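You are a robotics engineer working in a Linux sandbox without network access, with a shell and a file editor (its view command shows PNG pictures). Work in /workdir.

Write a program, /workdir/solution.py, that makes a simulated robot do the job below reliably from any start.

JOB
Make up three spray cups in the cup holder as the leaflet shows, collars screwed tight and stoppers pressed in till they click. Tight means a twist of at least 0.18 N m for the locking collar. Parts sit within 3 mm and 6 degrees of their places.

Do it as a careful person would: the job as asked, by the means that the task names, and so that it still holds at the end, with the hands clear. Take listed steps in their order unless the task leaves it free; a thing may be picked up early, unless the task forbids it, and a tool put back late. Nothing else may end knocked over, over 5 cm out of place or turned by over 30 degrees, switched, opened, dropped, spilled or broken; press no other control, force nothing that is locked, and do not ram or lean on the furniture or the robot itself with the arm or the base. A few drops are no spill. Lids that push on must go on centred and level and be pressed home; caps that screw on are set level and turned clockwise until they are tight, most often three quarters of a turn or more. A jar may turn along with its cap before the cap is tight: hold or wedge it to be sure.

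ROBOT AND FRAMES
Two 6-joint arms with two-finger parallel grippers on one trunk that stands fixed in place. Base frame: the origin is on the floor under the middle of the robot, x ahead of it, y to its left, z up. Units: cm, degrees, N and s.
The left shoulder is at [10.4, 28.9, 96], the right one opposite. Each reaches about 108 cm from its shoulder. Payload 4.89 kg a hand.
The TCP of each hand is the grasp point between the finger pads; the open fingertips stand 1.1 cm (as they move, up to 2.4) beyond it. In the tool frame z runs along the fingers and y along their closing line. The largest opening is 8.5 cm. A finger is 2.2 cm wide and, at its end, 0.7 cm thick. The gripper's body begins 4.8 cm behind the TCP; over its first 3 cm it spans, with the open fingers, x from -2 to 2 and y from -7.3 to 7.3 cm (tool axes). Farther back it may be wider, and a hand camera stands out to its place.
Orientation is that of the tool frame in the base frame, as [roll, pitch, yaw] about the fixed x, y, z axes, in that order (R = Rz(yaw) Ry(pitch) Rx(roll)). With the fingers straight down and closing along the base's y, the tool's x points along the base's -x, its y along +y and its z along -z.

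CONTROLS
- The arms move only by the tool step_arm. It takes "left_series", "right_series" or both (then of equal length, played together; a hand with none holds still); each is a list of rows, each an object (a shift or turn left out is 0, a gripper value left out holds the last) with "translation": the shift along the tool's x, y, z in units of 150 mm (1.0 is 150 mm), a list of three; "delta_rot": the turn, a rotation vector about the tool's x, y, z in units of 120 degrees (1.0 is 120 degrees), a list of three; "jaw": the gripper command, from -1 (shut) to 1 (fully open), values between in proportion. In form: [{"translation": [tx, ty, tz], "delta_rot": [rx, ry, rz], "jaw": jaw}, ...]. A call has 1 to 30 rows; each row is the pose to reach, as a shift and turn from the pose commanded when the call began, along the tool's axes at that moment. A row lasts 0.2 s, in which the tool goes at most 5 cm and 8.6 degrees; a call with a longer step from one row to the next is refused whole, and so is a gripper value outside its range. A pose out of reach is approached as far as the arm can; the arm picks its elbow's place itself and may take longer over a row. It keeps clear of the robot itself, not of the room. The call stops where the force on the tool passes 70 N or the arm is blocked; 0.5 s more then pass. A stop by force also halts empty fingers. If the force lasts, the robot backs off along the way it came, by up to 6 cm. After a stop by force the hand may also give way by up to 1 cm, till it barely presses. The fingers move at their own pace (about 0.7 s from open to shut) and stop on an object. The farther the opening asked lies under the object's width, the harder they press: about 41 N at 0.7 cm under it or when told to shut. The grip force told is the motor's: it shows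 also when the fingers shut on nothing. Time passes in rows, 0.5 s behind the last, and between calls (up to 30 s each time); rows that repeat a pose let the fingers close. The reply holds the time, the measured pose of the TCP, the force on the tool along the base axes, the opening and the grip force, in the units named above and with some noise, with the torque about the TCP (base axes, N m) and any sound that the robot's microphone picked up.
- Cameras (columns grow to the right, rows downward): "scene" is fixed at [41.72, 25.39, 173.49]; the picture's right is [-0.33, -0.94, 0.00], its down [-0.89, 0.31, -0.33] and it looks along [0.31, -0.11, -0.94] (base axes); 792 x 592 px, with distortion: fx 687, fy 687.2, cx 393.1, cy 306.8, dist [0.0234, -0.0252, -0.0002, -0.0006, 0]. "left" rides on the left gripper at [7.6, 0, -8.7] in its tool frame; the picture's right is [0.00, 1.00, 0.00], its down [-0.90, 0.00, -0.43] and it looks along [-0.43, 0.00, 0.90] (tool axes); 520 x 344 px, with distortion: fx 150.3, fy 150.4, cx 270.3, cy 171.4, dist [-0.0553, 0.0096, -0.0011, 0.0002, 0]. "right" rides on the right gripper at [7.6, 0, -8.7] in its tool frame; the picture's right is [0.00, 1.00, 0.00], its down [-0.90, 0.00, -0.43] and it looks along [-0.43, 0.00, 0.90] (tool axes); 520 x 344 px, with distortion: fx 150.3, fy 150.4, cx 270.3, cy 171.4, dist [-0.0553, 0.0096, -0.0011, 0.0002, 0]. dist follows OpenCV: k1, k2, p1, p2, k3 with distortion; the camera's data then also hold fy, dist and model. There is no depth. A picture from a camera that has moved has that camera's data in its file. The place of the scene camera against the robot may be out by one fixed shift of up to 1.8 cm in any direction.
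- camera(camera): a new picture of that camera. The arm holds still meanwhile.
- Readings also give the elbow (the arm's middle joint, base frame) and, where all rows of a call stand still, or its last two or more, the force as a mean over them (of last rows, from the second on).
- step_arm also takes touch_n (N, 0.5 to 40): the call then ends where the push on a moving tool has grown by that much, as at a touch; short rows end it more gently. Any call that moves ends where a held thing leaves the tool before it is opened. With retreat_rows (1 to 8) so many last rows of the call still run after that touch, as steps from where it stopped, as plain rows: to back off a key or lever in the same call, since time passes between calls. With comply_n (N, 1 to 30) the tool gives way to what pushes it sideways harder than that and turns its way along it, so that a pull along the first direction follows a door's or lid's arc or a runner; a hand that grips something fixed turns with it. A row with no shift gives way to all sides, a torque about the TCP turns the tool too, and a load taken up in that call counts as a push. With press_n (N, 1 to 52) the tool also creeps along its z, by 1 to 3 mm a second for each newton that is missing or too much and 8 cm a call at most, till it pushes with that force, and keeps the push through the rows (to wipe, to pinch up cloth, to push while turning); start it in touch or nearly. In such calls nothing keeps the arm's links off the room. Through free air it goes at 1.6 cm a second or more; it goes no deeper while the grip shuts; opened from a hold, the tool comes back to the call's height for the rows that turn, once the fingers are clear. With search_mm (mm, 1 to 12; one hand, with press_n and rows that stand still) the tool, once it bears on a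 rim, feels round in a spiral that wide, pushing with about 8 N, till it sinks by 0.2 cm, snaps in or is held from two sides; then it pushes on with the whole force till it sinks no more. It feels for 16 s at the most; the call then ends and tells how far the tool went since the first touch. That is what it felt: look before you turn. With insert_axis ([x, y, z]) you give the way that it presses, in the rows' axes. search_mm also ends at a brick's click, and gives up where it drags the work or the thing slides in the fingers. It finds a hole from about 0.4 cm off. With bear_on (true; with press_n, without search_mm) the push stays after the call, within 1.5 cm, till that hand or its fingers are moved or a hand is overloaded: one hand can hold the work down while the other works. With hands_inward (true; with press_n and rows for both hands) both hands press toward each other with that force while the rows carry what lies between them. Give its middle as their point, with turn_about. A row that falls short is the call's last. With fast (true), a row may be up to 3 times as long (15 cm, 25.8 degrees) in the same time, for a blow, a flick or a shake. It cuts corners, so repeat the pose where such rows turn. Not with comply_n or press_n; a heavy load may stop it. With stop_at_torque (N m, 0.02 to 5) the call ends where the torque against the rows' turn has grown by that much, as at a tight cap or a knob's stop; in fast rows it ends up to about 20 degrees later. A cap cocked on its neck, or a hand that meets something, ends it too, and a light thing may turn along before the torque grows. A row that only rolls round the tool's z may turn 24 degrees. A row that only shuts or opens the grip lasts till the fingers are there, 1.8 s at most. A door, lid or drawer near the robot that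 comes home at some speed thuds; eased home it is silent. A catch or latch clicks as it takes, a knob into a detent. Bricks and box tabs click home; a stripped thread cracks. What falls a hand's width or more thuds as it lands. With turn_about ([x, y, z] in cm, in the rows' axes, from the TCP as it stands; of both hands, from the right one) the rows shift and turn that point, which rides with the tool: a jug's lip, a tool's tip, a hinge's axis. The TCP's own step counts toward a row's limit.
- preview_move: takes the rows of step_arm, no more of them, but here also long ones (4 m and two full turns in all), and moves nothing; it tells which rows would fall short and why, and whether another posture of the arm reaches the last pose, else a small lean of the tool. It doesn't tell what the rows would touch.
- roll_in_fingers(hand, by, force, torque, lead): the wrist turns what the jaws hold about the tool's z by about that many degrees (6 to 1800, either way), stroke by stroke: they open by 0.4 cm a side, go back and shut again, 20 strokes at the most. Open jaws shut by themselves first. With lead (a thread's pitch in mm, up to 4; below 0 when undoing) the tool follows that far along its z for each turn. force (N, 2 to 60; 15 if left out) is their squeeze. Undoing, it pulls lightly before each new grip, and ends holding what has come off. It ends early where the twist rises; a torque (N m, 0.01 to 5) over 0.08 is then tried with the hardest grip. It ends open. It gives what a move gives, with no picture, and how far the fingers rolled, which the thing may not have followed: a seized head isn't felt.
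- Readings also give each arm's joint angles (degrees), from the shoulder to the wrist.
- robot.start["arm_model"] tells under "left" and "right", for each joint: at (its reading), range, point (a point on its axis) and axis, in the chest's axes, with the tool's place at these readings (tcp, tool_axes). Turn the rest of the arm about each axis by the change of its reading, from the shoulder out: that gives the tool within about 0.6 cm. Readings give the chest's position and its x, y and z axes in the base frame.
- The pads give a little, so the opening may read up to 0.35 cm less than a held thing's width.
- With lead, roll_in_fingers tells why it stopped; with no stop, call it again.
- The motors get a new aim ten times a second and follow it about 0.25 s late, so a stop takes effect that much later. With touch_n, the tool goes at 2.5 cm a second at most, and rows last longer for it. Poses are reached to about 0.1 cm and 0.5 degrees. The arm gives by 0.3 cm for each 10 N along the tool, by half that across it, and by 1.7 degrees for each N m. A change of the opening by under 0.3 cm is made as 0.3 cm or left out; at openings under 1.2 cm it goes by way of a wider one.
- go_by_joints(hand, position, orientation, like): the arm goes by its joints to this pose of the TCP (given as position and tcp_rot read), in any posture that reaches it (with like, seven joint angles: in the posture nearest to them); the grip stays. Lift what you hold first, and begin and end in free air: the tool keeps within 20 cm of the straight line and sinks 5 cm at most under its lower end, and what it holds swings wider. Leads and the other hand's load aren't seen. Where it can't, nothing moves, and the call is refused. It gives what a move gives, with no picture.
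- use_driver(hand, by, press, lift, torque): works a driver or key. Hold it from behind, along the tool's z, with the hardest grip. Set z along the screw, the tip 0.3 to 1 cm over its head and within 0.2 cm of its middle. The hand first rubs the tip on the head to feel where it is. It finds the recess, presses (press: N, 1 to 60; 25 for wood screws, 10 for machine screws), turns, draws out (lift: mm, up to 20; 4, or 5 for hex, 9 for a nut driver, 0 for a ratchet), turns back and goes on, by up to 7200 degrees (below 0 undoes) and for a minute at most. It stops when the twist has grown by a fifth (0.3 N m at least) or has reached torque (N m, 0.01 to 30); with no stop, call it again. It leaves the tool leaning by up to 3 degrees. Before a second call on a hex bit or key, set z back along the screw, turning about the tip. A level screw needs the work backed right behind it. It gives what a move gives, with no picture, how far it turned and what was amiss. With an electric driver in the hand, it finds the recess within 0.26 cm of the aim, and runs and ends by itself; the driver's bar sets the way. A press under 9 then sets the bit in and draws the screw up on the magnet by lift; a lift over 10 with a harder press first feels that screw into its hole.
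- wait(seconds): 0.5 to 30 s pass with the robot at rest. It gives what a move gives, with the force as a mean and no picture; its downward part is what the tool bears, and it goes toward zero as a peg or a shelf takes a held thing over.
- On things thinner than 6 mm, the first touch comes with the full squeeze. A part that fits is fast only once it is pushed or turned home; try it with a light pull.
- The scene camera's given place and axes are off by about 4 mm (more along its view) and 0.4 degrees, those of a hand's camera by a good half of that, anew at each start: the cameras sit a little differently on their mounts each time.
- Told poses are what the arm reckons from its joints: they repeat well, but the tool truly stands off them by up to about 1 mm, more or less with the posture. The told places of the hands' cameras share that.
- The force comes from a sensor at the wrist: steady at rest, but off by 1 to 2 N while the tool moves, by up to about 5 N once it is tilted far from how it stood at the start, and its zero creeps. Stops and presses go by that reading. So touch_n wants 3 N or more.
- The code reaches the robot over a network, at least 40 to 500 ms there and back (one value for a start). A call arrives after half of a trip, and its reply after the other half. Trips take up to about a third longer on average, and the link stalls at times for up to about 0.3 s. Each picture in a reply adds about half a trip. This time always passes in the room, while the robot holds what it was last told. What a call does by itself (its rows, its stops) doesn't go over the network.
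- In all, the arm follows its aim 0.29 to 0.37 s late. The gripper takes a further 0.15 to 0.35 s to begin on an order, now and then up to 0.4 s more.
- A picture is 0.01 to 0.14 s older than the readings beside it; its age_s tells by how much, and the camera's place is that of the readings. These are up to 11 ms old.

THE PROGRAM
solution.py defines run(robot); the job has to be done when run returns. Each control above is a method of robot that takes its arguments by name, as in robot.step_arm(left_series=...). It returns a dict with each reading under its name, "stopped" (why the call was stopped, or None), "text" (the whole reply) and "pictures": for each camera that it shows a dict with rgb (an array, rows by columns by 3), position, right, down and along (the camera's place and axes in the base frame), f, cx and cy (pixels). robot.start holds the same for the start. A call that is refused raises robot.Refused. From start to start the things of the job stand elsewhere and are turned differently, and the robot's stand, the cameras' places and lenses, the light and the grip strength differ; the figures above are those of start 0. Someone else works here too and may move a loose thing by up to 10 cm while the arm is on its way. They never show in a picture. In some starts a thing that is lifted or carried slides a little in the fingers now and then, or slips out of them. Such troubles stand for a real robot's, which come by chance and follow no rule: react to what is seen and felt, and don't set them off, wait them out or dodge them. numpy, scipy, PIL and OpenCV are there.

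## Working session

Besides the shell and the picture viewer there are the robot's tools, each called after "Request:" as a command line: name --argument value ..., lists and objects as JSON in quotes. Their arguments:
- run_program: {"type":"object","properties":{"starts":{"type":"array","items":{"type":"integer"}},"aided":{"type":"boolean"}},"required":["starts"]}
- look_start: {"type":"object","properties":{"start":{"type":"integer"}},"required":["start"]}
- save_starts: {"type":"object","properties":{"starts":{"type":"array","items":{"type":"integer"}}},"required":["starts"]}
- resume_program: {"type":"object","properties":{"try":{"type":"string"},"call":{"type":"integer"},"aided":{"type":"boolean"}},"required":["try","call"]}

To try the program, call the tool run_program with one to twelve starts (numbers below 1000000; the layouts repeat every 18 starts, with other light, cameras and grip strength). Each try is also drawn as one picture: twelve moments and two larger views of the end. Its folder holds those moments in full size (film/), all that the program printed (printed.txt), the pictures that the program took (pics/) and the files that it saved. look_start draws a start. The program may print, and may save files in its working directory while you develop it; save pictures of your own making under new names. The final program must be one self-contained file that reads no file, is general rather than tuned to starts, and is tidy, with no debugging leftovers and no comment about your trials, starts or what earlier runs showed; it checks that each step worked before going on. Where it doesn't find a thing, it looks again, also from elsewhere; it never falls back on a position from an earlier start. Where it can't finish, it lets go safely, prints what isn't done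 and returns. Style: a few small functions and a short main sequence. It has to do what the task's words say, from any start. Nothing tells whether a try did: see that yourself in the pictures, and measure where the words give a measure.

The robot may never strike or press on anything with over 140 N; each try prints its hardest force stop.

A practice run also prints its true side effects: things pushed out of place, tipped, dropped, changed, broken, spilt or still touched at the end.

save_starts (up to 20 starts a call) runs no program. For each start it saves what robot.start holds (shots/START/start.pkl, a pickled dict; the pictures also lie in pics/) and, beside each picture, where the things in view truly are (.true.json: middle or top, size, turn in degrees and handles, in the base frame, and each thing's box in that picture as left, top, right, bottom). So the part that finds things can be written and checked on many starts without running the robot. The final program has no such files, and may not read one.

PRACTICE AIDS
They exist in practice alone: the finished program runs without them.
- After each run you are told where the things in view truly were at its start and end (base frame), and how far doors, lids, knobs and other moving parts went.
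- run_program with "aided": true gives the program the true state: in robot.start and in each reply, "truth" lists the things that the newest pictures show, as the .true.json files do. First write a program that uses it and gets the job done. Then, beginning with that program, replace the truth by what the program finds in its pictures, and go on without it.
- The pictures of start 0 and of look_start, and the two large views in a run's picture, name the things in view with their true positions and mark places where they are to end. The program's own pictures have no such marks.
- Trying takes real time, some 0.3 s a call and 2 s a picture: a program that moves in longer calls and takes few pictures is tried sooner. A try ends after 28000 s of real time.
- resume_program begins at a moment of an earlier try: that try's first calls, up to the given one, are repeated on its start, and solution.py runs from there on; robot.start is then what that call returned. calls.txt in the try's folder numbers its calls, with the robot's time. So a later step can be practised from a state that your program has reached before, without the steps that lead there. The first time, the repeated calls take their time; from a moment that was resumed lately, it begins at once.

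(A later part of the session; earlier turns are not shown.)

```bash
cd /workdir && cat dev/mk.sh dev/hooks.py dev/stress.py dev/wrap.py dev/off.py dev/sub.py; ls dev; ls runs/029_start310 | head -20; df -h /workdir | tail -1
```

```text
cd /workdir; if [ -n "$1" ]; then (cat src/*.py dev/hooks.py; sed "s/_STRESS_/$1/" dev/stress.py; cat dev/wrap.py) > solution.py; else cat src/*.py dev/hooks.py dev/wrap.py > solution.py; fi
python -c "import ast;ast.parse(open('solution.py').read())"; cat src/*.py | wc -l


# ---- dev hooks
np.set_printoptions(precision=2,suppress=True,linewidth=200)
_NAMES={CUP:'outer cup',LINER:'cup liner',LID:'strainer lid',COLLAR:'locking collar',STOPPER:'spout stopper'}
def _t(p):
    c=[t for t in PROXY.truth or [] if t['name']==_NAMES[p.kind]]
    if not c: return '-'
    t=min(c,key=lambda t:norm(p.centre-t['centre'])); return f"err {p.centre-t['centre']} tilt {p.tilt:.0f}/{t['tilt']}"
def _hook(cls,name,before=None,after=None):
    f=getattr(cls,name) if cls else globals()[name]
    def g(*a,**k):
        old=PROXY.tag; PROXY.tag=name
        if before: before(*a,**k)
        try: r=f(*a,**k)
        finally: PROXY.tag=old
        if after: after(r,*a,**k)
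        return r
    setattr(cls,name,g) if cls else globals().__setitem__(name,g)
def _n(*a): PROXY.note(f"t{PROXY.last['clock']:.0f} c{PROXY.n}",*a)
def _pose(arm,p): return f"tilt {angle(p[1][:,2],-UP):.0f} roll {arm.roll(*p):.0f}"
def _plan(j,m): _n('PLAN',m.part.kind.name,m.part.centre,f'{m.part.tilt:.0f}',m.arm.name,'lean',m.grip.lean,'h',m.grip.height,'tw',m.grip.twist,f'cost {m.cost:.1f}','|',_pose(m.arm,m.start),'->',m.goal.centre,_pose(m.arm,m.end),'' if norm(j.bench.rings[:,:2]-m.goal.foot[:2]).min()<1 else 'STAGE')
_hook(Bench,'find_parts',after=lambda r,b,v,**k:_n('FOUND',' '.join(f"{k.name}:{sum(p.kind is k for p in b.loose)}" for k in KINDS),'sock',len(b.sockets),'minmatch',round(min([p.match for p in b.loose],default=0),2)))
def _ring(c,view,guess,radii=RING_RADII,least=0):
    PROXY.score=None if c is None else round(float(ring_scores(view,c[None],radii)[0][0]),2)
_hook(None,'find_ring',after=_ring)
_hook(Job,'sight',after=lambda c,j,arm,i:_n('sight',arm.name,i,len(j.bench.stacks[i]),c-arm.rings[i,:2],PROXY.score,_t(replace(j.bench.stacks[i][-1],foot=np.r_[c[:2],j.bench.stacks[i][-1].foot[2]])) if j.bench.stacks[i] else arm.rings[i]))
_hook(Job,'approach',before=_plan,after=lambda r,j,m:_n('approach',r,f'{m.part.match:.2f}',_t(m.part)))
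_hook(Job,'pick',after=lambda r,j,m:_n('picked',round(m.arm.opening+m.part.kind.give-m.grip.width,2),m.arm.read('finger_force')))
def _pre(j,a,*k):
    if PROXY.truth is not None: PROXY.camera(camera=a.name); _n('load',_t(a.load.moved(*a.pose)))
_hook(Job,'lower',before=_pre,after=lambda r,j,a,g,*k:_n('lowered short',np.round(r,2),'F',a.read('contact_force'),'BLOCKED' if r>.45 else ''))
_hook(Job,'tighten',after=lambda r,j,a,d:_n('tighten',r,a.read('moment')[2]))
_hook(Job,'screw',after=lambda r,j,i:_n('screwed'))
_hook(Job,'press',after=lambda r,j,i:_n('pressed'))
_hook(Job,'survey',before=lambda j:PROXY.seen.clear(),after=lambda r,j:_near(r,j)); _hook(Job,'set_up'); _hook(Job,'lay_down')
_print=print
def print(*a,**k):
    _print(*a,**k)
    if 'file' not in k: _n('PRINT',*a)
def _near(r,j):
    m=j.bench.middle*[1,1,0]
    for t in PROXY.seen.values():
        if t['name'] in _NAMES.values():
            known=[p for p in j.bench.parts if _NAMES.get(p.kind)==t['name'] and norm(p.centre-t['centre'])<.7]
            at=np.subtract(t['centre'],m)
            if not known: _n('UNSEEN',t['name'],at,t['tilt'])
            elif known[0] in j.bench.loose and abs(at[0])<7 and abs(at[1])<15: _n('STRAY',t['name'],at,_t2(known[0],t),f'{known[0].match:.2f}')
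    for p in j.bench.loose:
        if PROXY.seen and not any(_NAMES[p.kind]==t['name'] and norm(p.centre-t['centre'])<.7 for t in PROXY.seen.values()): _n('GHOST',p.kind.name,p.centre-m,f'{p.tilt:.0f} {p.match:.2f}')
def _t2(p,t): return f"err {p.centre-t['centre']} tilt {p.tilt:.0f}/{t['tilt']}"
_hook(Job,'review',before=lambda j,k:setattr(PROXY,'was',[len(s) for s in j.bench.stacks]),after=lambda r,j,k:PROXY.was!=[len(s) for s in j.bench.stacks] and _n('ADOPTED',PROXY.was,[len(s) for s in j.bench.stacks]))


# ---- dev only: lets a load go now and then, to practise the recovery
STRESS=_STRESS_
_step=Arm.step; _S={'errand':None,'at':None,'rows':0}
_rng=np.random.default_rng()
def _stress_step(arm,rows,**o):
    if arm.load and arm.holds and PROXY.tag!='pick' and arm.errand is not None:
        if _S['errand'] is not arm.errand:
            _S['errand']=arm.errand
            toseat=arm.errand.goal.foot[2]==SEAT[arm.errand.goal.kind]
            _S['at']=_rng.choice([1.0,2.5,4,6,9,-1,-1]) if toseat and _rng.random()<STRESS else None
        if _S['at'] is not None:
            p,ax=arm.pose; goal=arm.errand.goal
            for k,row in enumerate(rows):
                q=p+ax@np.multiply(row.get('translation',[0,0,0]),15); a2=ax@turn(np.multiply(row.get('delta_rot',[0,0,0]),120))
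                d=norm((arm.load.moved(q,a2).foot-goal.foot)[:2])
                if d<_S['at'] or (_S['at']<0 and 'touch_n' in o):
                    k=max(k-1,0)
                    rows=[dict(r,jaw=min((arm.opening+1.2)/4.25-1,1)) if j>=k else r for j,r in enumerate(rows)]
                    _n('DROP',goal.kind.name,_S['at'],'row',k,'of',len(rows)); _S['at']=None
                    r=_step(arm,rows,**o); _step(arm,[{}]*3); return r
    return _step(arm,rows,**o)
Arm.step=_stress_step


# ---- dev wrapper
import pickle as _pk, time as _time, traceback as _tb
class _Proxy:
    def __init__(s,robot):
        s.r=robot; s.start=robot.start; s.Refused=robot.Refused; s.log=open('log.txt','w'); s.shots=open('shots.pkl','wb'); s.k=0; s.last=dict(robot.start); s.n=0; s.truth=robot.start.get('truth'); s.t0=_time.time(); s.tag=''; s.seen={}
    def note(s,*a): print('#',*a,file=s.log,flush=True)
    def __getattr__(s,name):
        def f(**k):
            r=getattr(s.r,name)(**k); s.n+=1
            s.last.update({a:b for a,b in r.items() if a!='pictures'})
            if r.get('truth'): s.truth=r['truth']; s.seen.update({(t['name'],*np.round(t['centre'])):t for t in r['truth']} if name=='camera' else {})
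            l=s.last
            if name=='camera':
                pic=dict(r['pictures'][k['camera']]); pic['rgb']=cv2.imencode('.png',pic['rgb'])[1]
                _pk.dump([dict({a:b for a,b in l.items() if a not in('pictures','text','arm_model')},pic=pic,cam=k['camera'],n=s.n,tag=s.tag)],s.shots); s.shots.flush(); s.k+=1
                print(s.n,'camera',k['camera'],'shot',s.k-1,file=s.log,flush=True)
            else:
                hs=[h for h in('left','right') if h+'_series' in k or k.get('hand')==h] or ['left','right']
                extra=[x[:110] for x in r['text'].split('\n') if not x.startswith(('left_','right_','chest','clock','left j','right j'))]
                for h in hs:
                    print(s.n,f"t{l['clock']} r{_time.time()-s.t0:.0f}",h[0].upper(),len(k.get(h+'_series',[])),{a:(np.round(b,2).tolist() if a=='insert_axis' else b) for a,b in k.items() if 'series' not in a} or '',l[h+'_position'],l[h+'_tcp_rot'],'F',l[h+'_contact_force'],'M',l[h+'_moment'],'o',l[h+'_opening'],l[h+'_finger_force'],*extra,file=s.log,flush=True)
            return r
        return f
_run=run
def run(robot):
    global PROXY
    PROXY=_Proxy(robot)
    _pk.dump({a:b for a,b in robot.start.items() if a!='pictures'},open('start.pkl','wb'))
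    _run(PROXY)
    import resource; PROXY.note('END MB',resource.getrusage(0).ru_maxrss//1024)
# offline access to the program's code and to saved shots
import sys,glob,types,time,os; SRC=os.environ.get('SRC','src'); sys.path.insert(0,'/workdir/dev')
from data import *; from mont import mont
exec(compile(''.join(open(f).read() for f in sorted(glob.glob(f'/workdir/{SRC}/*.py'))),'/tmp/all.py','exec')); open('/tmp/all.py','w').write(''.join(open(f).read() for f in sorted(glob.glob(f'/workdir/{SRC}/*.py'))))
np.set_printoptions(precision=2,suppress=True,linewidth=200)
class Rec:
    def __init__(s,n):
        s.S=shots(n); s.st=start(n); s.rd=dict(s.st); rb=types.SimpleNamespace(start=s.st)
        if 'arm_model' not in s.st: s.st['arm_model']={'left':{'point':[[6,42,0]]},'right':{'point':[[6,-42,0]]}}
        s.arms={k:Arm(rb,k,s.rd) for k in('left','right')}
    def view(s,k):
        sh=s.S[k]; s.rd.update(sh); v=View(sh['pic'],s.arms[sh['cam']]); v.shot=sh; return v
    def views(s,cam,tag): return [s.view(k) for k,sh in enumerate(s.S) if sh['cam']==cam and sh['tag'].startswith(tag)]
def flip(im): return np.ascontiguousarray(im[::-1,::-1])
def classes(v):
    C=v.colours(lattice(np.arange(344.),np.arange(520.))[...,::-1]); im=np.zeros((344,520,3))
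    for k,c in dict(pale=(255,255,255),teal=(0,200,200),yellow=(255,255,0),red=(255,0,0),wood=(120,70,20),dark=(-100,-100,0)).items(): im+=C[k][...,None]*c
    return (np.clip(im,0,255)*(0.3+0.7*C['clear'][...,None])).astype(np.uint8)
NAMES={'outer cup':CUP,'cup liner':LINER,'strainer lid':LID,'locking collar':COLLAR,'spout stopper':STOPPER}
def truths(sh): return [t for t in sh['truth'] if t['name'] in NAMES]
def calibrated(n):
    r=Rec(n); hx,hy=r.S[-1]['holder']; r.rings=np.array([[hx,hy+d,RING] for d in(-8.8,0,8.8)])
    for cam in('left','right'): r.arms[cam].mount,r.arms[cam].rings=calibrate(r.views(cam,'first')+r.views(cam,'calib'),r.rings)
    return r
def draw(v,parts,scale=2,col=(255,0,255)):
    im=cv2.resize(v.lens['rgb'],None,fx=scale,fy=scale,interpolation=cv2.INTER_CUBIC)
    for p in parts:
        for u in v.pixels(p.outline(v.position)[0]): cv2.circle(im,tuple(((u+.5)*scale-.5).round().astype(int).tolist()),0 if scale<3 else 1,col,-1)
    return im
def crop(v,p,half=45,scale=5,parts=None):
    u=v.pixels(p.centre).round().astype(int); im=draw(v,parts if parts is not None else [p],scale)
    im=np.pad(im,((half*scale,)*2,(half*scale,)*2,(0,0)))
    return flip(im[u[1]*scale:(u[1]+2*half)*scale,u[0]*scale:(u[0]+2*half)*scale])
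def replay(run):
    r=Rec(run)
    for cam in('left','right'):
        ks=[k for k,sh in enumerate(r.S) if sh['cam']==cam and sh['tag']=='set_up'][:5]; V=[r.view(k) for k in ks]
        r.arms[cam].mount,r.arms[cam].rings=calibrate(V,find_holder(V[0]))
    return r
def pose_of(sh): return np.array(sh[sh['cam']+'_position']),Rotation.from_euler('xyz',sh[sh['cam']+'_tcp_rot'],degrees=True).as_matrix()
def state(run,call):
    """the bench as the last survey before that call saw it"""
    r=replay(run); A=[r.view(k) for k in range(18) if k not in (1,2,3,4,10,11,12,13)]
    b=Bench(np.mean([a.rings for a in r.arms.values()],0),A)
    ks=[k for k,sh in enumerate(r.S) if sh['n']<=call and sh['tag']=='survey']; last=[ks[-1]]
    for k in ks[-2::-1]:
        sh=r.S[last[0]]
        if sh['cam']=='left' and norm(np.subtract(sh['left_position'],b.middle)[:2]-[-6,19])<1: break
        last.insert(0,k)
    V=[r.view(k) for k in last]; T=list({(t['name'],*np.round(t['centre'])):t for v in V for t in truths(v.shot)}.values())
    done=open(f'/workdir/runs/{run}/log.txt').read().split(f'\n{r.S[last[0]]["n"]} camera')[0]
    for i,ring in enumerate(b.rings):
        for kind in KINDS:
            z={CUP:78.6,LINER:78.9,LID:83.4,COLLAR:82.2,STOPPER:85.6}[kind]
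            t=[t for t in T if NAMES[t['name']] is kind and norm(np.subtract(t['centre'],[*ring[:2],z])*[1,1,4])<.35]
            if t or any(NAMES[t['name']] in KINDS[KINDS.index(kind)+1:] and norm(np.subtract(t['centre'],ring)[:2])<.3 and t['tilt']<3 and kind.colour=='pale' for t in T): b.stacks[i].append(b.seat(i))
            else: break
    return r,b,V,T
def report(b,T):
    for p in b.loose:
        t=min(T,key=lambda t:norm(p.centre-t['centre'])); e=norm(p.centre-t['centre'])
        bad=e>.35 or NAMES[t["name"]] is not p.kind or abs(p.tilt-t['tilt'])>8
        if bad or p.match<.45: print('   ','FALSE' if e>2 else 'BAD' if bad else 'low',p.kind.name,(p.centre-b.middle*[1,1,0]).round(1),round(p.tilt),round(p.match,2),*(['|',t['name'],(p.centre-t['centre']).round(1),t['tilt']] if e<2 else []))
    for t in T:
        if not any(norm(p.centre-t['centre'])<1.5 and p.kind is NAMES[t['name']] for p in b.parts): print('    MISSED',t['name'],(t['centre']-b.middle*[1,1,0]).round(1),t['tilt'])
def sub(f,a,b,n=1):
    s=open(f).read(); assert s.count(a)>=1,(f,a)
    if n: assert s.count(a)==n,(f,a,s.count(a))
    open(f,'w').write(s.replace(a,b))
A,B,C,D,M,P,J=['/workdir/src/'+n+'.py' for n in('a_base','b_arm','c_view','d_part','e_map','f_plan','g_job')]
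acc.py
acc2.py
benches.py
cam.py
cases.py
data.py
det.py
e1.py
e2.py
e3.py
e4.py
e5.py
e6.py
e7.py
e8.py
gone.py
hooks.py
lib0.py
marks.py
mk.sh
mont.py
off.py
old_arm.py
plans.py
rebuild.py
rundet.sh
runplans.sh
shorts.py
shots.py
sights.py
slips.py
stress.py
sub.py
t1.py
white.pkl
white.py
wrap.py
calls.txt
film
film.png
log.txt
pics
printed.txt
shots.pkl
solution.py
start.pkl
/dev/vda        252G  8.4G   73G  11% /
```

```bash
cd /workdir && cp -r src src_v6 && cat src/*.py > solution.py && python -c "import solution" && wc -l solution.py
```

```text
1236 solution.py
```

Request:
run_program --starts '[1000,1001,1002,1003,1004,1005,1006,1007,1008,1009,1010,1011]'

```text
start 1000: the program ran to its end; ended at 1436 s after 560 calls; force stops 0; side effects: none; picture: runs/030_start1000/film.png
truly, at the start (base frame, cm): outer cup middle [70.6, 38.6, 78.8], turned -52.0 degrees; cup liner middle [80.4, 37.8, 78.6], turned -13.0 degrees; strainer lid middle [67.7, -20.7, 77.0], turned -90.0 degrees; outer cup middle [71.2, 22.2, 78.8], turned 114.0 degrees; cup liner middle [67.4, 13.1, 77.4], turned -9.0 degrees; strainer lid middle [67.7, -29.5, 77.0], turned -90.0 degrees; outer cup middle [81.4, 18.6, 78.8], turned 179.0 degrees; cup liner middle [79.8, 26.2, 78.6], turned 57.0 degrees; strainer lid middle [66.1, -41.6, 77.0], turned 156.0 degrees; locking collar middle [76.3, -20.7, 76.0], turned -90.0 degrees; spout stopper middle [83.3, -20.7, 76.4], turned -90.0 degrees; locking collar middle [76.3, -29.5, 76.0], turned -90.0 degrees; spout stopper middle [82.1, -27.8, 76.1], turned 63.0 degrees; locking collar middle [77.9, -39.6, 76.0], turned 37.0 degrees; spout stopper middle [83.6, -43.1, 75.2], turned -179.0 degrees; cup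 board middle [74.8, 27.7, 74.6], turned -93.0 degrees
truly, at the end (base frame, cm): outer cup middle [78.0, -1.0, 78.6], turned 116.0 degrees; cup liner middle [78.0, 7.7, 78.9], turned 180.0 degrees; strainer lid middle [78.0, 7.7, 83.4], turned 172.0 degrees; outer cup middle [78.0, -9.8, 78.6], turned -30.0 degrees; cup liner middle [78.0, -1.1, 78.9], turned -171.0 degrees; strainer lid middle [78.0, -1.1, 83.4], turned -174.0 degrees; outer cup middle [78.0, 7.7, 78.6], turned 56.0 degrees; cup liner middle [78.0, -9.8, 78.9], turned -105.0 degrees; strainer lid middle [78.0, -9.9, 83.4], turned 56.0 degrees; locking collar middle [78.0, -1.0, 82.2], turned 176.0 degrees; spout stopper middle [78.0, 7.7, 85.6], turned -81.0 degrees; locking collar middle [78.0, -9.8, 82.2], turned -160.0 degrees; spout stopper middle [78.0, -9.9, 85.6], turned 176.0 degrees; locking collar middle [78.0, 7.7, 82.2], turned -39.0 degrees; spout stopper middle [78.0, -1.1, 85.6], turned -117.0 degrees; cup board middle [74.8, 27.7, 74.6], turned -93.0 degrees
lid 3: the lid is not in the fingers as it should be

start 1001: the program ran to its end; ended at 1395 s after 574 calls; force stops 0; side effects: none; picture: runs/030_start1001/film.png
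truly, at the start (base frame, cm): outer cup middle [60.8, 38.9, 78.8], turned -154.0 degrees; cup liner middle [68.7, 36.7, 78.6], turned 162.0 degrees; strainer lid middle [62.7, -20.7, 77.0], turned -90.0 degrees; outer cup middle [65.4, 22.9, 78.8], turned -64.0 degrees; cup liner middle [76.9, 26.1, 78.6], turned 73.0 degrees; strainer lid middle [62.7, -29.5, 77.0], turned -90.0 degrees; outer cup middle [64.0, 12.7, 77.6], turned 89.0 degrees; cup liner middle [82.1, 20.3, 76.1], turned 98.0 degrees; strainer lid middle [62.7, -38.3, 77.0], turned -90.0 degrees; locking collar middle [72.2, -19.4, 76.0], turned -4.0 degrees; spout stopper middle [78.3, -20.7, 76.4], turned -90.0 degrees; locking collar middle [71.3, -29.5, 76.0], turned -90.0 degrees; spout stopper middle [77.0, -31.5, 76.1], turned -163.0 degrees; locking collar middle [70.8, -39.4, 76.0], turned 1.0 degrees; spout stopper middle [76.6, -39.7, 76.1], turned -175.0 degrees; cup board middle [68.9, 27.0, 74.6], turned -90.0 degrees
truly, at the end (base frame, cm): outer cup middle [73.0, 7.8, 78.6], turned 18.0 degrees; cup liner middle [73.0, -9.7, 78.9], turned -11.0 degrees; strainer lid middle [73.0, 7.8, 83.4], turned 167.0 degrees; outer cup middle [73.0, -1.0, 78.6], turned 116.0 degrees; cup liner middle [73.0, -1.0, 78.9], turned -96.0 degrees; strainer lid middle [73.0, -9.7, 83.4], turned 172.0 degrees; outer cup middle [72.9, -9.7, 78.6], turned -54.0 degrees; cup liner middle [73.0, 7.8, 78.9], turned -141.0 degrees; strainer lid middle [73.0, -1.0, 83.4], turned 172.0 degrees; locking collar middle [72.9, -9.7, 82.2], turned -69.0 degrees; spout stopper middle [73.0, 7.8, 85.6], turned -63.0 degrees; locking collar middle [73.0, -1.0, 82.2], turned -149.0 degrees; spout stopper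 middle [73.0, -9.7, 85.6], turned -58.0 degrees; locking collar middle [73.0, 7.8, 82.2], turned -66.0 degrees; spout stopper middle [73.0, -1.0, 85.6], turned 160.0 degrees; lid board middle [69.9, -29.5, 75.0], turned -90.0 degrees
collar 1: a part is no longer where it was

start 1002: the program ran to its end; ended at 287 s after 125 calls; force stops 0; side effects: cp cup1 is still touched; picture: runs/030_start1002/film.png
truly, at the start (base frame, cm): outer cup middle [70.0, 49.0, 76.3], turned 10.0 degrees; cup liner middle [82.0, 43.5, 78.6], turned 5.0 degrees; strainer lid middle [72.8, -18.8, 77.0], turned 14.0 degrees; outer cup middle [71.7, 32.8, 78.8], turned -99.0 degrees; cup liner middle [93.4, 31.4, 76.1], turned -86.0 degrees; strainer lid middle [72.1, -26.9, 77.0], turned -173.0 degrees; outer cup middle [70.8, 23.9, 78.8], turned -61.0 degrees; cup liner middle [86.6, 23.3, 78.6], turned -179.0 degrees; strainer lid middle [70.5, -38.4, 76.5], turned 40.0 degrees; locking collar middle [81.3, -15.7, 76.0], turned -90.0 degrees; spout stopper middle [88.3, -15.7, 76.4], turned -90.0 degrees; locking collar middle [81.3, -24.5, 76.0], turned -90.0 degrees; spout stopper middle [88.3, -24.5, 76.4], turned -90.0 degrees; locking collar middle [80.2, -36.8, 76.0], turned 75.0 degrees; spout stopper middle [93.5, -15.1, 74.9], turned 80.0 degrees; lid board middle [79.9, -24.5, 75.0], turned -90.0 degrees
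truly, at the end (base frame, cm): outer cup middle [69.9, 51.4, 77.6], turned 63.0 degrees; cup liner middle [82.0, 43.5, 78.6], turned 5.0 degrees; strainer lid middle [72.8, -18.8, 77.0], turned 14.0 degrees; outer cup middle [82.9, 3.9, 78.6], turned -153.0 degrees; cup liner middle [93.4, 31.4, 76.1], turned -86.0 degrees; strainer lid middle [72.1, -26.9, 77.0], turned -173.0 degrees; outer cup middle [82.9, -4.9, 78.6], turned -126.0 degrees; cup liner middle [86.6, 23.3, 78.6], turned -179.0 degrees; strainer lid middle [70.5, -38.4, 76.5], turned 40.0 degrees; locking collar middle [81.3, -15.7, 76.0], turned -90.0 degrees; spout stopper middle [88.3, -15.7, 76.4], turned -90.0 degrees; locking collar middle [81.3, -24.5, 76.0], turned -90.0 degrees; spout stopper middle [88.3, -24.5, 76.4], turned -90.0 degrees; locking collar middle [80.2, -36.8, 76.0], turned 75.0 degrees; spout stopper middle [93.5, -15.1, 74.9], turned 80.0 degrees; cup board middle [78.9, 32.0, 74.6], turned -90.0 degrees
cup 3: stopped in row 2 (left hand): the force on the tool changed by as much as was asked; the commanded pose now lies on the row's line, as far along as the tool got
cup 3: stopped in row 2 (left hand): the force on the tool changed by as much as was asked; the commanded pose now lies on the row's line, as far along as the tool got
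cup 3: stopped in row 2 (left hand): the force on the tool changed by as much as was asked; the commanded pose now lies on the row's line, as far along as the tool got
cup 3: stopped in row 2 (left hand): the force on the tool changed by as much as was asked; the commanded pose now lies on the row's line, as far along as the tool got
cup 3: stopped in row 2 (left hand): the force on the tool changed by as much as was asked; the commanded pose now lies on the row's line, as far along as the tool got
cup 3: stopped in row 2 (left hand): the force on the tool changed by as much as was asked; the commanded pose now lies on the row's line, as far along as the tool got
cup 3: stopped in row 2 (left hand): the force on the tool changed by as much as was asked; the commanded pose now lies on the row's line, as far along as the tool got
cup 3: stopped in row 2 (left hand): the force on the tool changed by as much as was asked; the commanded pose now lies on the row's line, as far along as the tool got
Stopped: cup 3 could not be put in place. Not done: cup 3, liner 1, liner 2, liner 3, lid 3, lid 2, lid 1, collar 3, collar 2, collar 1, stopper 3, stopper 2, stopper 1

start 1003: the program ran to its end; ended at 1250 s after 514 calls; force stops 0; side effects: none; picture: runs/030_start1003/film.png
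truly, at the start (base frame, cm): outer cup middle [59.6, 43.9, 76.3], turned 4.0 degrees; cup liner middle [72.1, 34.1, 78.6], turned 153.0 degrees; strainer lid middle [57.7, -20.7, 77.0], turned -90.0 degrees; outer cup middle [58.7, 26.9, 78.8], turned 163.0 degrees; cup liner middle [70.5, 26.8, 78.6], turned 173.0 degrees; strainer lid middle [59.5, -28.9, 77.0], turned -90.0 degrees; outer cup middle [56.5, 19.5, 78.8], turned -79.0 degrees; cup liner middle [75.6, 18.3, 77.3], turned 98.0 degrees; strainer lid middle [58.1, -40.4, 77.0], turned -160.0 degrees; locking collar middle [67.5, -19.6, 76.0], turned 16.0 degrees; spout stopper middle [73.3, -20.7, 76.4], turned -90.0 degrees; locking collar middle [66.3, -29.5, 76.0], turned -90.0 degrees; spout stopper middle [73.3, -29.5, 76.4], turned -90.0 degrees; locking collar middle [66.6, -41.2, 76.0], turned -62.0 degrees; spout stopper middle [77.7, -32.6, 74.9], turned -21.0 degrees; cup board middle [63.9, 27.0, 74.6], turned -90.0 degrees
truly, at the end (base frame, cm): outer cup middle [68.0, 7.8, 78.6], turned 64.0 degrees; cup liner middle [68.0, -9.7, 78.9], turned -46.0 degrees; strainer lid middle [68.0, -1.0, 83.4], turned 163.0 degrees; outer cup middle [68.0, -9.7, 78.6], turned -42.0 degrees; cup liner middle [68.0, -1.0, 78.9], turned 7.0 degrees; strainer lid middle [68.0, -9.7, 83.4], turned 168.0 degrees; outer cup middle [68.0, -1.0, 78.6], turned 102.0 degrees; cup liner middle [68.0, 7.7, 78.9], turned -54.0 degrees; strainer lid middle [68.0, 7.7, 83.4], turned 114.0 degrees; locking collar middle [68.0, -9.7, 82.2], turned 6.0 degrees; spout stopper middle [68.0, -1.0, 85.6], turned -74.0 degrees; locking collar middle [68.0, 7.8, 82.2], turned -172.0 degrees; spout stopper middle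 [68.0, 7.7, 85.6], turned -53.0 degrees; locking collar middle [68.0, -1.0, 82.2], turned -118.0 degrees; spout stopper middle [68.0, -9.7, 85.6], turned -43.0 degrees; cup board middle [63.9, 27.0, 74.6], turned -90.0 degrees

start 1004: the program ran to its end; ended at 1330 s after 526 calls; force stops 0; side effects: none; picture: runs/030_start1004/film.png
truly, at the start (base frame, cm): outer cup middle [67.4, 37.1, 78.8], turned 104.0 degrees; cup liner middle [78.4, 37.7, 78.6], turned -60.0 degrees; strainer lid middle [68.3, -19.9, 77.0], turned -93.0 degrees; outer cup middle [66.9, 28.2, 78.8], turned 100.0 degrees; cup liner middle [78.1, 27.0, 78.6], turned -90.0 degrees; strainer lid middle [67.9, -28.7, 77.0], turned -93.0 degrees; outer cup middle [69.0, 10.6, 76.3], turned 180.0 degrees; cup liner middle [78.1, 18.9, 78.6], turned -90.0 degrees; strainer lid middle [67.1, -40.7, 77.0], turned 38.0 degrees; locking collar middle [75.4, -21.1, 76.0], turned -89.0 degrees; spout stopper middle [79.8, -22.2, 76.1], turned 142.0 degrees; locking collar middle [76.5, -29.2, 76.0], turned -93.0 degrees; spout stopper middle [82.2, -24.9, 76.1], turned 110.0 degrees; locking collar middle [76.1, -38.0, 76.0], turned -93.0 degrees; spout stopper middle [83.0, -38.3, 76.4], turned -93.0 degrees; cup board middle [73.9, 27.0, 74.6], turned -90.0 degrees
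truly, at the end (base frame, cm): outer cup middle [77.9, -1.1, 78.6], turned -89.0 degrees; cup liner middle [77.9, -9.9, 78.9], turned 141.0 degrees; strainer lid middle [78.0, 7.9, 83.4], turned 167.0 degrees; outer cup middle [77.9, -9.8, 78.6], turned -52.0 degrees; cup liner middle [78.0, 7.9, 78.9], turned 93.0 degrees; strainer lid middle [77.9, -1.0, 83.4], turned 160.0 degrees; outer cup middle [78.0, 7.8, 78.6], turned 138.0 degrees; cup liner middle [77.9, -1.0, 78.9], turned 164.0 degrees; strainer lid middle [77.9, -9.8, 83.4], turned -59.0 degrees; locking collar middle [77.9, -9.8, 82.2], turned -169.0 degrees; spout stopper middle [77.9, -1.0, 85.6], turned -27.0 degrees; locking collar middle [77.9, -1.1, 82.2], turned 157.0 degrees; spout stopper middle [77.9, -9.8, 85.6], turned -51.0 degrees; locking collar middle [78.0, 7.8, 82.2], turned -134.0 degrees; spout stopper middle [78.0, 7.9, 85.6], turned -55.0 degrees; cup board middle [73.9, 27.0, 74.6], turned -90.0 degrees

start 1005: the program ran to its end; ended at 1272 s after 557 calls; force stops 0; side effects: none; picture: runs/030_start1005/film.png
truly, at the start (base frame, cm): outer cup middle [62.2, 35.5, 78.8], turned 86.0 degrees; cup liner middle [74.3, 37.7, 78.6], turned 127.0 degrees; strainer lid middle [62.7, -20.7, 77.0], turned -90.0 degrees; outer cup middle [65.6, 26.7, 78.8], turned -94.0 degrees; cup liner middle [74.0, 26.1, 78.6], turned -94.0 degrees; strainer lid middle [62.7, -29.5, 77.0], turned -90.0 degrees; outer cup middle [65.0, 18.6, 78.8], turned -94.0 degrees; cup liner middle [72.2, 17.9, 78.6], turned -169.0 degrees; strainer lid middle [63.8, -40.3, 77.0], turned 8.0 degrees; locking collar middle [71.3, -20.7, 76.0], turned -90.0 degrees;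 spout stopper middle [78.3, -20.7, 76.4], turned -90.0 degrees; locking collar middle [71.3, -29.5, 76.0], turned -90.0 degrees; spout stopper middle [78.3, -29.5, 76.4], turned -90.0 degrees; locking collar middle [71.3, -38.3, 76.0], turned -90.0 degrees; spout stopper middle [80.4, -37.8, 76.1], turned -4.0 degrees; lid board middle [69.9, -29.5, 75.0], turned -90.0 degrees
truly, at the end (base frame, cm): outer cup middle [73.0, -9.8, 78.6], turned -43.0 degrees; cup liner middle [73.0, -9.8, 78.9], turned -39.0 degrees; strainer lid middle [73.0, 7.8, 83.4], turned 160.0 degrees; outer cup middle [73.0, -1.0, 78.6], turned 49.0 degrees; cup liner middle [73.0, -1.0, 78.9], turned 65.0 degrees; strainer lid middle [73.0, -1.0, 83.4], turned 174.0 degrees; outer cup middle [73.0, 7.8, 78.6], turned 85.0 degrees; cup liner middle [73.0, 7.8, 78.9], turned 43.0 degrees; strainer lid middle [73.0, -9.8, 83.4], turned -81.0 degrees; locking collar middle [73.0, 7.8, 82.2], turned 145.0 degrees; spout stopper middle [73.0, -1.0, 85.6], turned -80.0 degrees; locking collar middle [73.0, -9.8, 82.2], turned -156.0 degrees; spout stopper middle [73.0, 7.8, 85.6], turned -58.0 degrees; locking collar middle [73.0, -1.0, 82.2], turned -115.0 degrees; spout stopper middle [73.0, -9.8, 85.6], turned -125.0 degrees; lid board middle [69.9, -29.5, 75.0], turned -90.0 degrees
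collar 3: a part is no longer where it was
stopper 1: a part is no longer where it was

start 1006: the program ran to its end; ended at 1170 s after 500 calls; force stops 0; side effects: none; picture: runs/030_start1006/film.png
truly, at the start (base frame, cm): outer cup middle [69.2, 40.6, 78.8], turned -94.0 degrees; cup liner middle [77.6, 40.0, 78.6], turned -94.0 degrees; strainer lid middle [67.7, -15.7, 77.0], turned -90.0 degrees; outer cup middle [68.6, 32.6, 78.8], turned -94.0 degrees; cup liner middle [65.6, 17.7, 77.4], turned 78.0 degrees; strainer lid middle [67.7, -24.5, 77.0], turned -90.0 degrees; outer cup middle [68.1, 24.5, 78.8], turned -94.0 degrees; cup liner middle [79.5, 21.8, 78.6], turned 107.0 degrees; strainer lid middle [65.0, -35.0, 77.0], turned 154.0 degrees; locking collar middle [76.3, -15.7, 76.0], turned -90.0 degrees; spout stopper middle [83.3, -15.7, 76.4], turned -90.0 degrees; locking collar middle [76.3, -24.5, 76.0], turned -90.0 degrees; spout stopper middle [81.8, -23.2, 76.1], turned 86.0 degrees; locking collar middle [76.3, -33.3, 76.0], turned -90.0 degrees; spout stopper middle [83.3, -33.3, 76.4], turned -90.0 degrees; lid board middle [74.9, -24.5, 75.0], turned -90.0 degrees
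truly, at the end (base frame, cm): outer cup middle [78.0, 4.0, 78.6], turned 117.0 degrees; cup liner middle [78.0, 3.9, 78.9], turned 96.0 degrees; strainer lid middle [78.0, -4.8, 83.4], turned 162.0 degrees; outer cup middle [78.0, -4.8, 78.6], turned 66.0 degrees; cup liner middle [78.0, -4.8, 78.9], turned -42.0 degrees; strainer lid middle [78.0, 3.9, 83.4], turned 168.0 degrees; outer cup middle [78.0, 12.8, 78.6], turned 89.0 degrees; cup liner middle [78.0, 12.8, 78.9], turned -64.0 degrees; strainer lid middle [78.0, 12.8, 83.4], turned 66.0 degrees; locking collar middle [78.0, 4.0, 82.2], turned 173.0 degrees; spout stopper middle [78.0, 12.8, 85.6], turned -69.0 degrees; locking collar middle [78.0, -4.8, 82.2], turned -158.0 degrees; spout stopper middle [78.0, -4.8, 85.6], turned -61.0 degrees; locking collar middle [78.0, 12.8, 82.2], turned 164.0 degrees; spout stopper middle [78.0, 3.9, 85.6], turned -62.0 degrees; cup board middle [72.8, 32.2, 74.6], turned -94.0 degrees

start 1007: the program ran to its end; ended at 1315 s after 501 calls; force stops 0; side effects: none; picture: runs/030_start1007/film.png
truly, at the start (base frame, cm): outer cup middle [73.3, 41.9, 78.8], turned -10.0 degrees; cup liner middle [84.6, 41.0, 78.6], turned 85.0 degrees; strainer lid middle [72.6, -15.6, 77.0], turned -92.0 degrees; outer cup middle [81.7, 31.3, 78.8], turned -173.0 degrees; cup liner middle [89.4, 32.9, 77.4], turned 162.0 degrees; strainer lid middle [71.5, -25.1, 77.0], turned -33.0 degrees; outer cup middle [72.5, 23.4, 78.8], turned 82.0 degrees; cup liner middle [72.4, 31.5, 78.6], turned -5.0 degrees; strainer lid middle [72.1, -33.1, 77.0], turned -92.0 degrees; locking collar middle [81.2, -15.8, 76.0], turned -92.0 degrees; spout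 stopper middle [88.2, -16.0, 76.4], turned -92.0 degrees; locking collar middle [81.0, -24.6, 76.0], turned -92.0 degrees; spout stopper middle [88.0, -24.8, 76.4], turned -92.0 degrees; locking collar middle [80.7, -33.4, 76.0], turned -92.0 degrees; spout stopper middle [87.8, -39.8, 74.9], turned -144.0 degrees; lid board middle [79.6, -24.6, 75.0], turned -92.0 degrees
truly, at the end (base frame, cm): outer cup middle [83.0, 4.0, 78.6], turned 156.0 degrees; cup liner middle [83.0, 4.0, 78.9], turned -83.0 degrees; strainer lid middle [83.0, 12.8, 83.4], turned 170.0 degrees; outer cup middle [82.9, -4.9, 78.6], turned 31.0 degrees; cup liner middle [82.9, 12.8, 78.9], turned 6.0 degrees; strainer lid middle [83.0, -4.8, 83.4], turned -143.0 degrees; outer cup middle [82.9, 12.7, 78.6], turned 13.0 degrees; cup liner middle [82.9, -4.8, 78.9], turned -166.0 degrees; strainer lid middle [83.0, 4.0, 83.4], turned 164.0 degrees; locking collar middle [82.9, -4.9, 82.2], turned 168.0 degrees; spout stopper middle [83.0, 12.8, 85.6], turned -68.0 degrees; locking collar middle [83.0, 4.0, 82.2], turned 161.0 degrees; spout stopper middle [83.0, 4.0, 85.6], turned -76.0 degrees; locking collar middle [82.9, 12.7, 82.2], turned 159.0 degrees; spout stopper middle [83.0, -4.8, 85.6], turned 18.0 degrees; cup board middle [78.9, 32.0, 74.6], turned -90.0 degrees

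start 1008: the program ran to its end; ended at 1336 s after 518 calls; force stops 0; side effects: none; picture: runs/030_start1008/film.png
truly, at the start (base frame, cm): outer cup middle [74.8, 45.2, 78.8], turned -90.0 degrees; cup liner middle [83.2, 45.1, 78.6], turned -90.0 degrees; strainer lid middle [72.7, -10.7, 77.0], turned -90.0 degrees; outer cup middle [71.1, 37.5, 78.8], turned 26.0 degrees; cup liner middle [83.2, 37.0, 78.6], turned -90.0 degrees; strainer lid middle [72.7, -19.5, 77.0], turned -90.0 degrees; outer cup middle [73.5, 25.3, 78.8], turned 21.0 degrees; cup liner middle [85.8, 26.6, 78.6], turned 65.0 degrees; strainer lid middle [69.5, -28.7, 77.0], turned -21.0 degrees; locking collar middle [81.3, -10.7, 76.0], turned -90.0 degrees; spout stopper middle [88.0, -8.7, 76.1], turned 167.0 degrees; locking collar middle [81.3, -19.5, 76.0], turned -90.0 degrees; spout stopper middle [88.3, -19.5, 76.4], turned -90.0 degrees; locking collar middle [79.4, -27.9, 76.0], turned 180.0 degrees; spout stopper middle [88.3, -28.3, 76.4], turned -90.0 degrees; cup board middle [79.0, 37.1, 74.6], turned -90.0 degrees
truly, at the end (base frame, cm): outer cup middle [83.0, 9.0, 78.6], turned 105.0 degrees; cup liner middle [83.0, 9.0, 78.9], turned 51.0 degrees; strainer lid middle [83.1, 9.0, 83.4], turned 158.0 degrees; outer cup middle [83.0, 17.8, 78.6], turned -114.0 degrees; cup liner middle [82.9, 17.8, 78.9], turned 134.0 degrees; strainer lid middle [83.0, 17.8, 83.4], turned 174.0 degrees; outer cup middle [83.0, 0.3, 78.6], turned -114.0 degrees; cup liner middle [82.9, 0.3, 78.9], turned -105.0 degrees; strainer lid middle [83.0, 0.3, 83.4], turned -122.0 degrees; locking collar middle [83.0, 0.3, 82.2], turned 167.0 degrees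; spout stopper middle [83.0, 0.3, 85.6], turned -174.0 degrees; locking collar middle [83.0, 9.0, 82.2], turned 155.0 degrees; spout stopper middle [83.0, 17.8, 85.6], turned -58.0 degrees; locking collar middle [83.0, 17.8, 82.2], turned 74.0 degrees; spout stopper middle [83.1, 9.0, 85.6], turned -61.0 degrees; cup board middle [79.0, 37.1, 74.6], turned -90.0 degrees

start 1009: the program ran to its end; ended at 276 s after 124 calls; force stops 0; side effects: cp cup1 is still touched; picture: runs/030_start1009/film.png
truly, at the start (base frame, cm): outer cup middle [54.6, 44.3, 76.3], turned 85.0 degrees; cup liner middle [71.9, 48.7, 78.6], turned 83.0 degrees; strainer lid middle [62.7, -10.7, 77.0], turned -90.0 degrees; outer cup middle [64.7, 37.0, 78.8], turned -90.0 degrees; cup liner middle [60.8, 21.7, 77.4], turned 24.0 degrees; strainer lid middle [62.7, -19.5, 77.0], turned -90.0 degrees; outer cup middle [75.1, 37.5, 78.8], turned 139.0 degrees; cup liner middle [81.2, 34.0, 76.1], turned 114.0 degrees; strainer lid middle [60.7, -30.2, 77.0], turned -126.0 degrees; locking collar middle [71.3, -10.7, 76.0], turned -90.0 degrees; spout stopper middle [77.7, -15.3, 76.1], turned -60.0 degrees; locking collar middle [71.3, -19.5, 76.0], turned -90.0 degrees; spout stopper middle [78.3, -19.5, 76.4], turned -90.0 degrees; locking collar middle [69.4, -32.6, 75.8], turned -112.0 degrees; spout stopper middle [85.8, -30.5, 74.9], turned 151.0 degrees; cup board middle [68.9, 37.0, 74.6], turned -90.0 degrees
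truly, at the end (base frame, cm): outer cup middle [53.6, 44.3, 78.1], turned 36.0 degrees; cup liner middle [71.9, 48.7, 78.6], turned 83.0 degrees; strainer lid middle [62.7, -10.7, 77.0], turned -90.0 degrees; outer cup middle [72.9, 0.1, 78.6], turned -116.0 degrees; cup liner middle [65.1, 18.3, 76.1], turned -3.0 degrees; strainer lid middle [62.7, -19.5, 77.0], turned -90.0 degrees; outer cup middle [72.9, 9.0, 78.6], turned 123.0 degrees; cup liner middle [81.2, 34.0, 76.1], turned 114.0 degrees; strainer lid middle [60.7, -30.2, 77.0], turned -126.0 degrees; locking collar middle [71.3, -10.7, 76.0], turned -90.0 degrees; spout stopper middle [77.7, -15.3, 76.1], turned -60.0 degrees; locking collar middle [71.3, -19.5, 76.0], turned -90.0 degrees; spout stopper middle [78.3, -19.5, 76.4], turned -90.0 degrees; locking collar middle [69.4, -32.6, 75.8], turned -112.0 degrees; spout stopper middle [85.8, -30.5, 74.9], turned 151.0 degrees; cup board middle [68.9, 37.0, 74.6], turned -90.0 degrees
cup 3: stopped in row 2 (left hand): the force on the tool changed by as much as was asked; the commanded pose now lies on the row's line, as far along as the tool got
cup 3: stopped in row 2 (left hand): the force on the tool changed by as much as was asked; the commanded pose now lies on the row's line, as far along as the tool got
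cup 3: stopped in row 2 (left hand): the force on the tool changed by as much as was asked; the commanded pose now lies on the row's line, as far along as the tool got
cup 3: stopped in row 2 (left hand): the force on the tool changed by as much as was asked; the commanded pose now lies on the row's line, as far along as the tool got
cup 3: stopped in row 2 (left hand): the force on the tool changed by as much as was asked; the commanded pose now lies on the row's line, as far along as the tool got
cup 3: stopped in row 2 (left hand): the force on the tool changed by as much as was asked; the commanded pose now lies on the row's line, as far along as the tool got
cup 3: stopped in row 2 (left hand): the force on the tool changed by as much as was asked; the commanded pose now lies on the row's line, as far along as the tool got
cup 3: stopped in row 2 (left hand): the force on the tool changed by as much as was asked; the commanded pose now lies on the row's line, as far along as the tool got
Stopped: cup 3 could not be put in place. Not done: cup 3, liner 1, liner 2, liner 3, lid 3, lid 2, lid 1, collar 3, collar 2, collar 1, stopper 3, stopper 2, stopper 1

start 1010: the program ran to its end; ended at 1346 s after 508 calls; force stops 0; side effects: none; picture: runs/030_start1010/film.png
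truly, at the start (base frame, cm): outer cup middle [52.9, 41.7, 76.3], turned 92.0 degrees; cup liner middle [71.9, 42.1, 78.6], turned 91.0 degrees; strainer lid middle [57.7, -15.7, 77.0], turned -90.0 degrees; outer cup middle [61.8, 30.5, 78.8], turned -88.0 degrees; cup liner middle [72.4, 31.3, 78.6], turned -173.0 degrees; strainer lid middle [58.4, -26.3, 77.0], turned -146.0 degrees; outer cup middle [59.5, 21.7, 78.8], turned 126.0 degrees; cup liner middle [71.2, 24.5, 78.6], turned 95.0 degrees; strainer lid middle [56.3, -36.4, 77.0], turned -122.0 degrees; locking collar middle [66.3, -15.7, 76.0], turned -90.0 degrees; spout stopper middle [73.3, -15.7, 76.4], turned -90.0 degrees; locking collar middle [66.3, -24.5, 76.0], turned -90.0 degrees; spout stopper middle [73.3, -24.5, 76.4], turned -90.0 degrees; locking collar middle [66.3, -33.3, 76.0], turned -90.0 degrees; spout stopper middle [74.2, -39.4, 74.9], turned -175.0 degrees; cup board middle [66.0, 30.7, 74.6], turned -88.0 degrees
truly, at the end (base frame, cm): outer cup middle [67.9, 12.7, 78.6], turned -27.0 degrees; cup liner middle [68.0, -4.7, 78.9], turned -87.0 degrees; strainer lid middle [68.0, -4.7, 83.4], turned 157.0 degrees; outer cup middle [68.0, -4.7, 78.6], turned 114.0 degrees; cup liner middle [68.0, 3.9, 78.9], turned -38.0 degrees; strainer lid middle [67.9, 12.7, 83.4], turned 115.0 degrees; outer cup middle [68.0, 4.0, 78.6], turned -52.0 degrees; cup liner middle [67.9, 12.7, 78.9], turned -66.0 degrees; strainer lid middle [68.0, 3.9, 83.4], turned 154.0 degrees; locking collar middle [67.9, 12.7, 82.2], turned 146.0 degrees; spout stopper middle [67.9, 12.7, 85.6], turned -72.0 degrees; locking collar middle [68.0, -4.7, 82.2], turned -172.0 degrees; spout stopper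 middle [68.0, 3.9, 85.6], turned -62.0 degrees; locking collar middle [68.0, 4.0, 82.2], turned -107.0 degrees; spout stopper middle [68.0, -4.7, 85.6], turned 80.0 degrees; lid board middle [64.9, -24.5, 75.0], turned -90.0 degrees

start 1011: the program ran to its end; ended at 1372 s after 536 calls; force stops 0; side effects: none; picture: runs/030_start1011/film.png
truly, at the start (base frame, cm): outer cup middle [54.1, 43.9, 76.3], turned 71.0 degrees; cup liner middle [71.9, 42.7, 78.6], turned -156.0 degrees; strainer lid middle [58.1, -13.4, 77.0], turned 138.0 degrees; outer cup middle [62.1, 32.4, 78.8], turned -96.0 degrees; cup liner middle [70.4, 31.5, 78.6], turned -96.0 degrees; strainer lid middle [57.7, -24.5, 77.0], turned -90.0 degrees; outer cup middle [60.8, 21.9, 78.8], turned -1.0 degrees; cup liner middle [71.7, 24.9, 78.6], turned 79.0 degrees; strainer lid middle [53.7, -38.6, 76.4], turned -88.0 degrees; locking collar middle [68.0, -16.9, 76.0], turned 88.0 degrees; spout stopper middle [73.3, -15.7, 76.4], turned -90.0 degrees; locking collar middle [65.1, -24.4, 76.0], turned -172.0 degrees; spout stopper middle [73.3, -24.5, 76.4], turned -90.0 degrees; locking collar middle [65.9, -36.1, 76.0], turned -112.0 degrees; spout stopper middle [78.2, -32.0, 74.9], turned -12.0 degrees; lid board middle [64.9, -24.5, 75.0], turned -90.0 degrees
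truly, at the end (base frame, cm): outer cup middle [67.8, 12.8, 78.6], turned -71.0 degrees; cup liner middle [67.9, -4.8, 78.9], turned 33.0 degrees; strainer lid middle [67.9, 4.1, 83.4], turned 21.0 degrees; outer cup middle [68.0, -4.8, 78.6], turned 77.0 degrees; cup liner middle [67.9, 12.8, 78.9], turned 97.0 degrees; strainer lid middle [67.9, 12.8, 83.4], turned 179.0 degrees; outer cup middle [67.9, 4.1, 78.6], turned 178.0 degrees; cup liner middle [67.9, 4.1, 78.9], turned -21.0 degrees; strainer lid middle [67.9, -4.8, 83.4], turned -87.0 degrees; locking collar middle [68.0, -4.8, 82.2], turned 10.0 degrees; spout stopper middle [67.9, 12.8, 85.6], turned -77.0 degrees; locking collar middle [67.9, 4.1, 82.2], turned 88.0 degrees; spout stopper middle [68.0, 4.1, 85.6], turned -70.0 degrees; locking collar middle [67.8, 12.8, 82.2], turned -160.0 degrees; spout stopper middle [67.9, -4.8, 85.6], turned 106.0 degrees; lid board middle [64.9, -24.5, 75.0], turned -90.0 degrees
```

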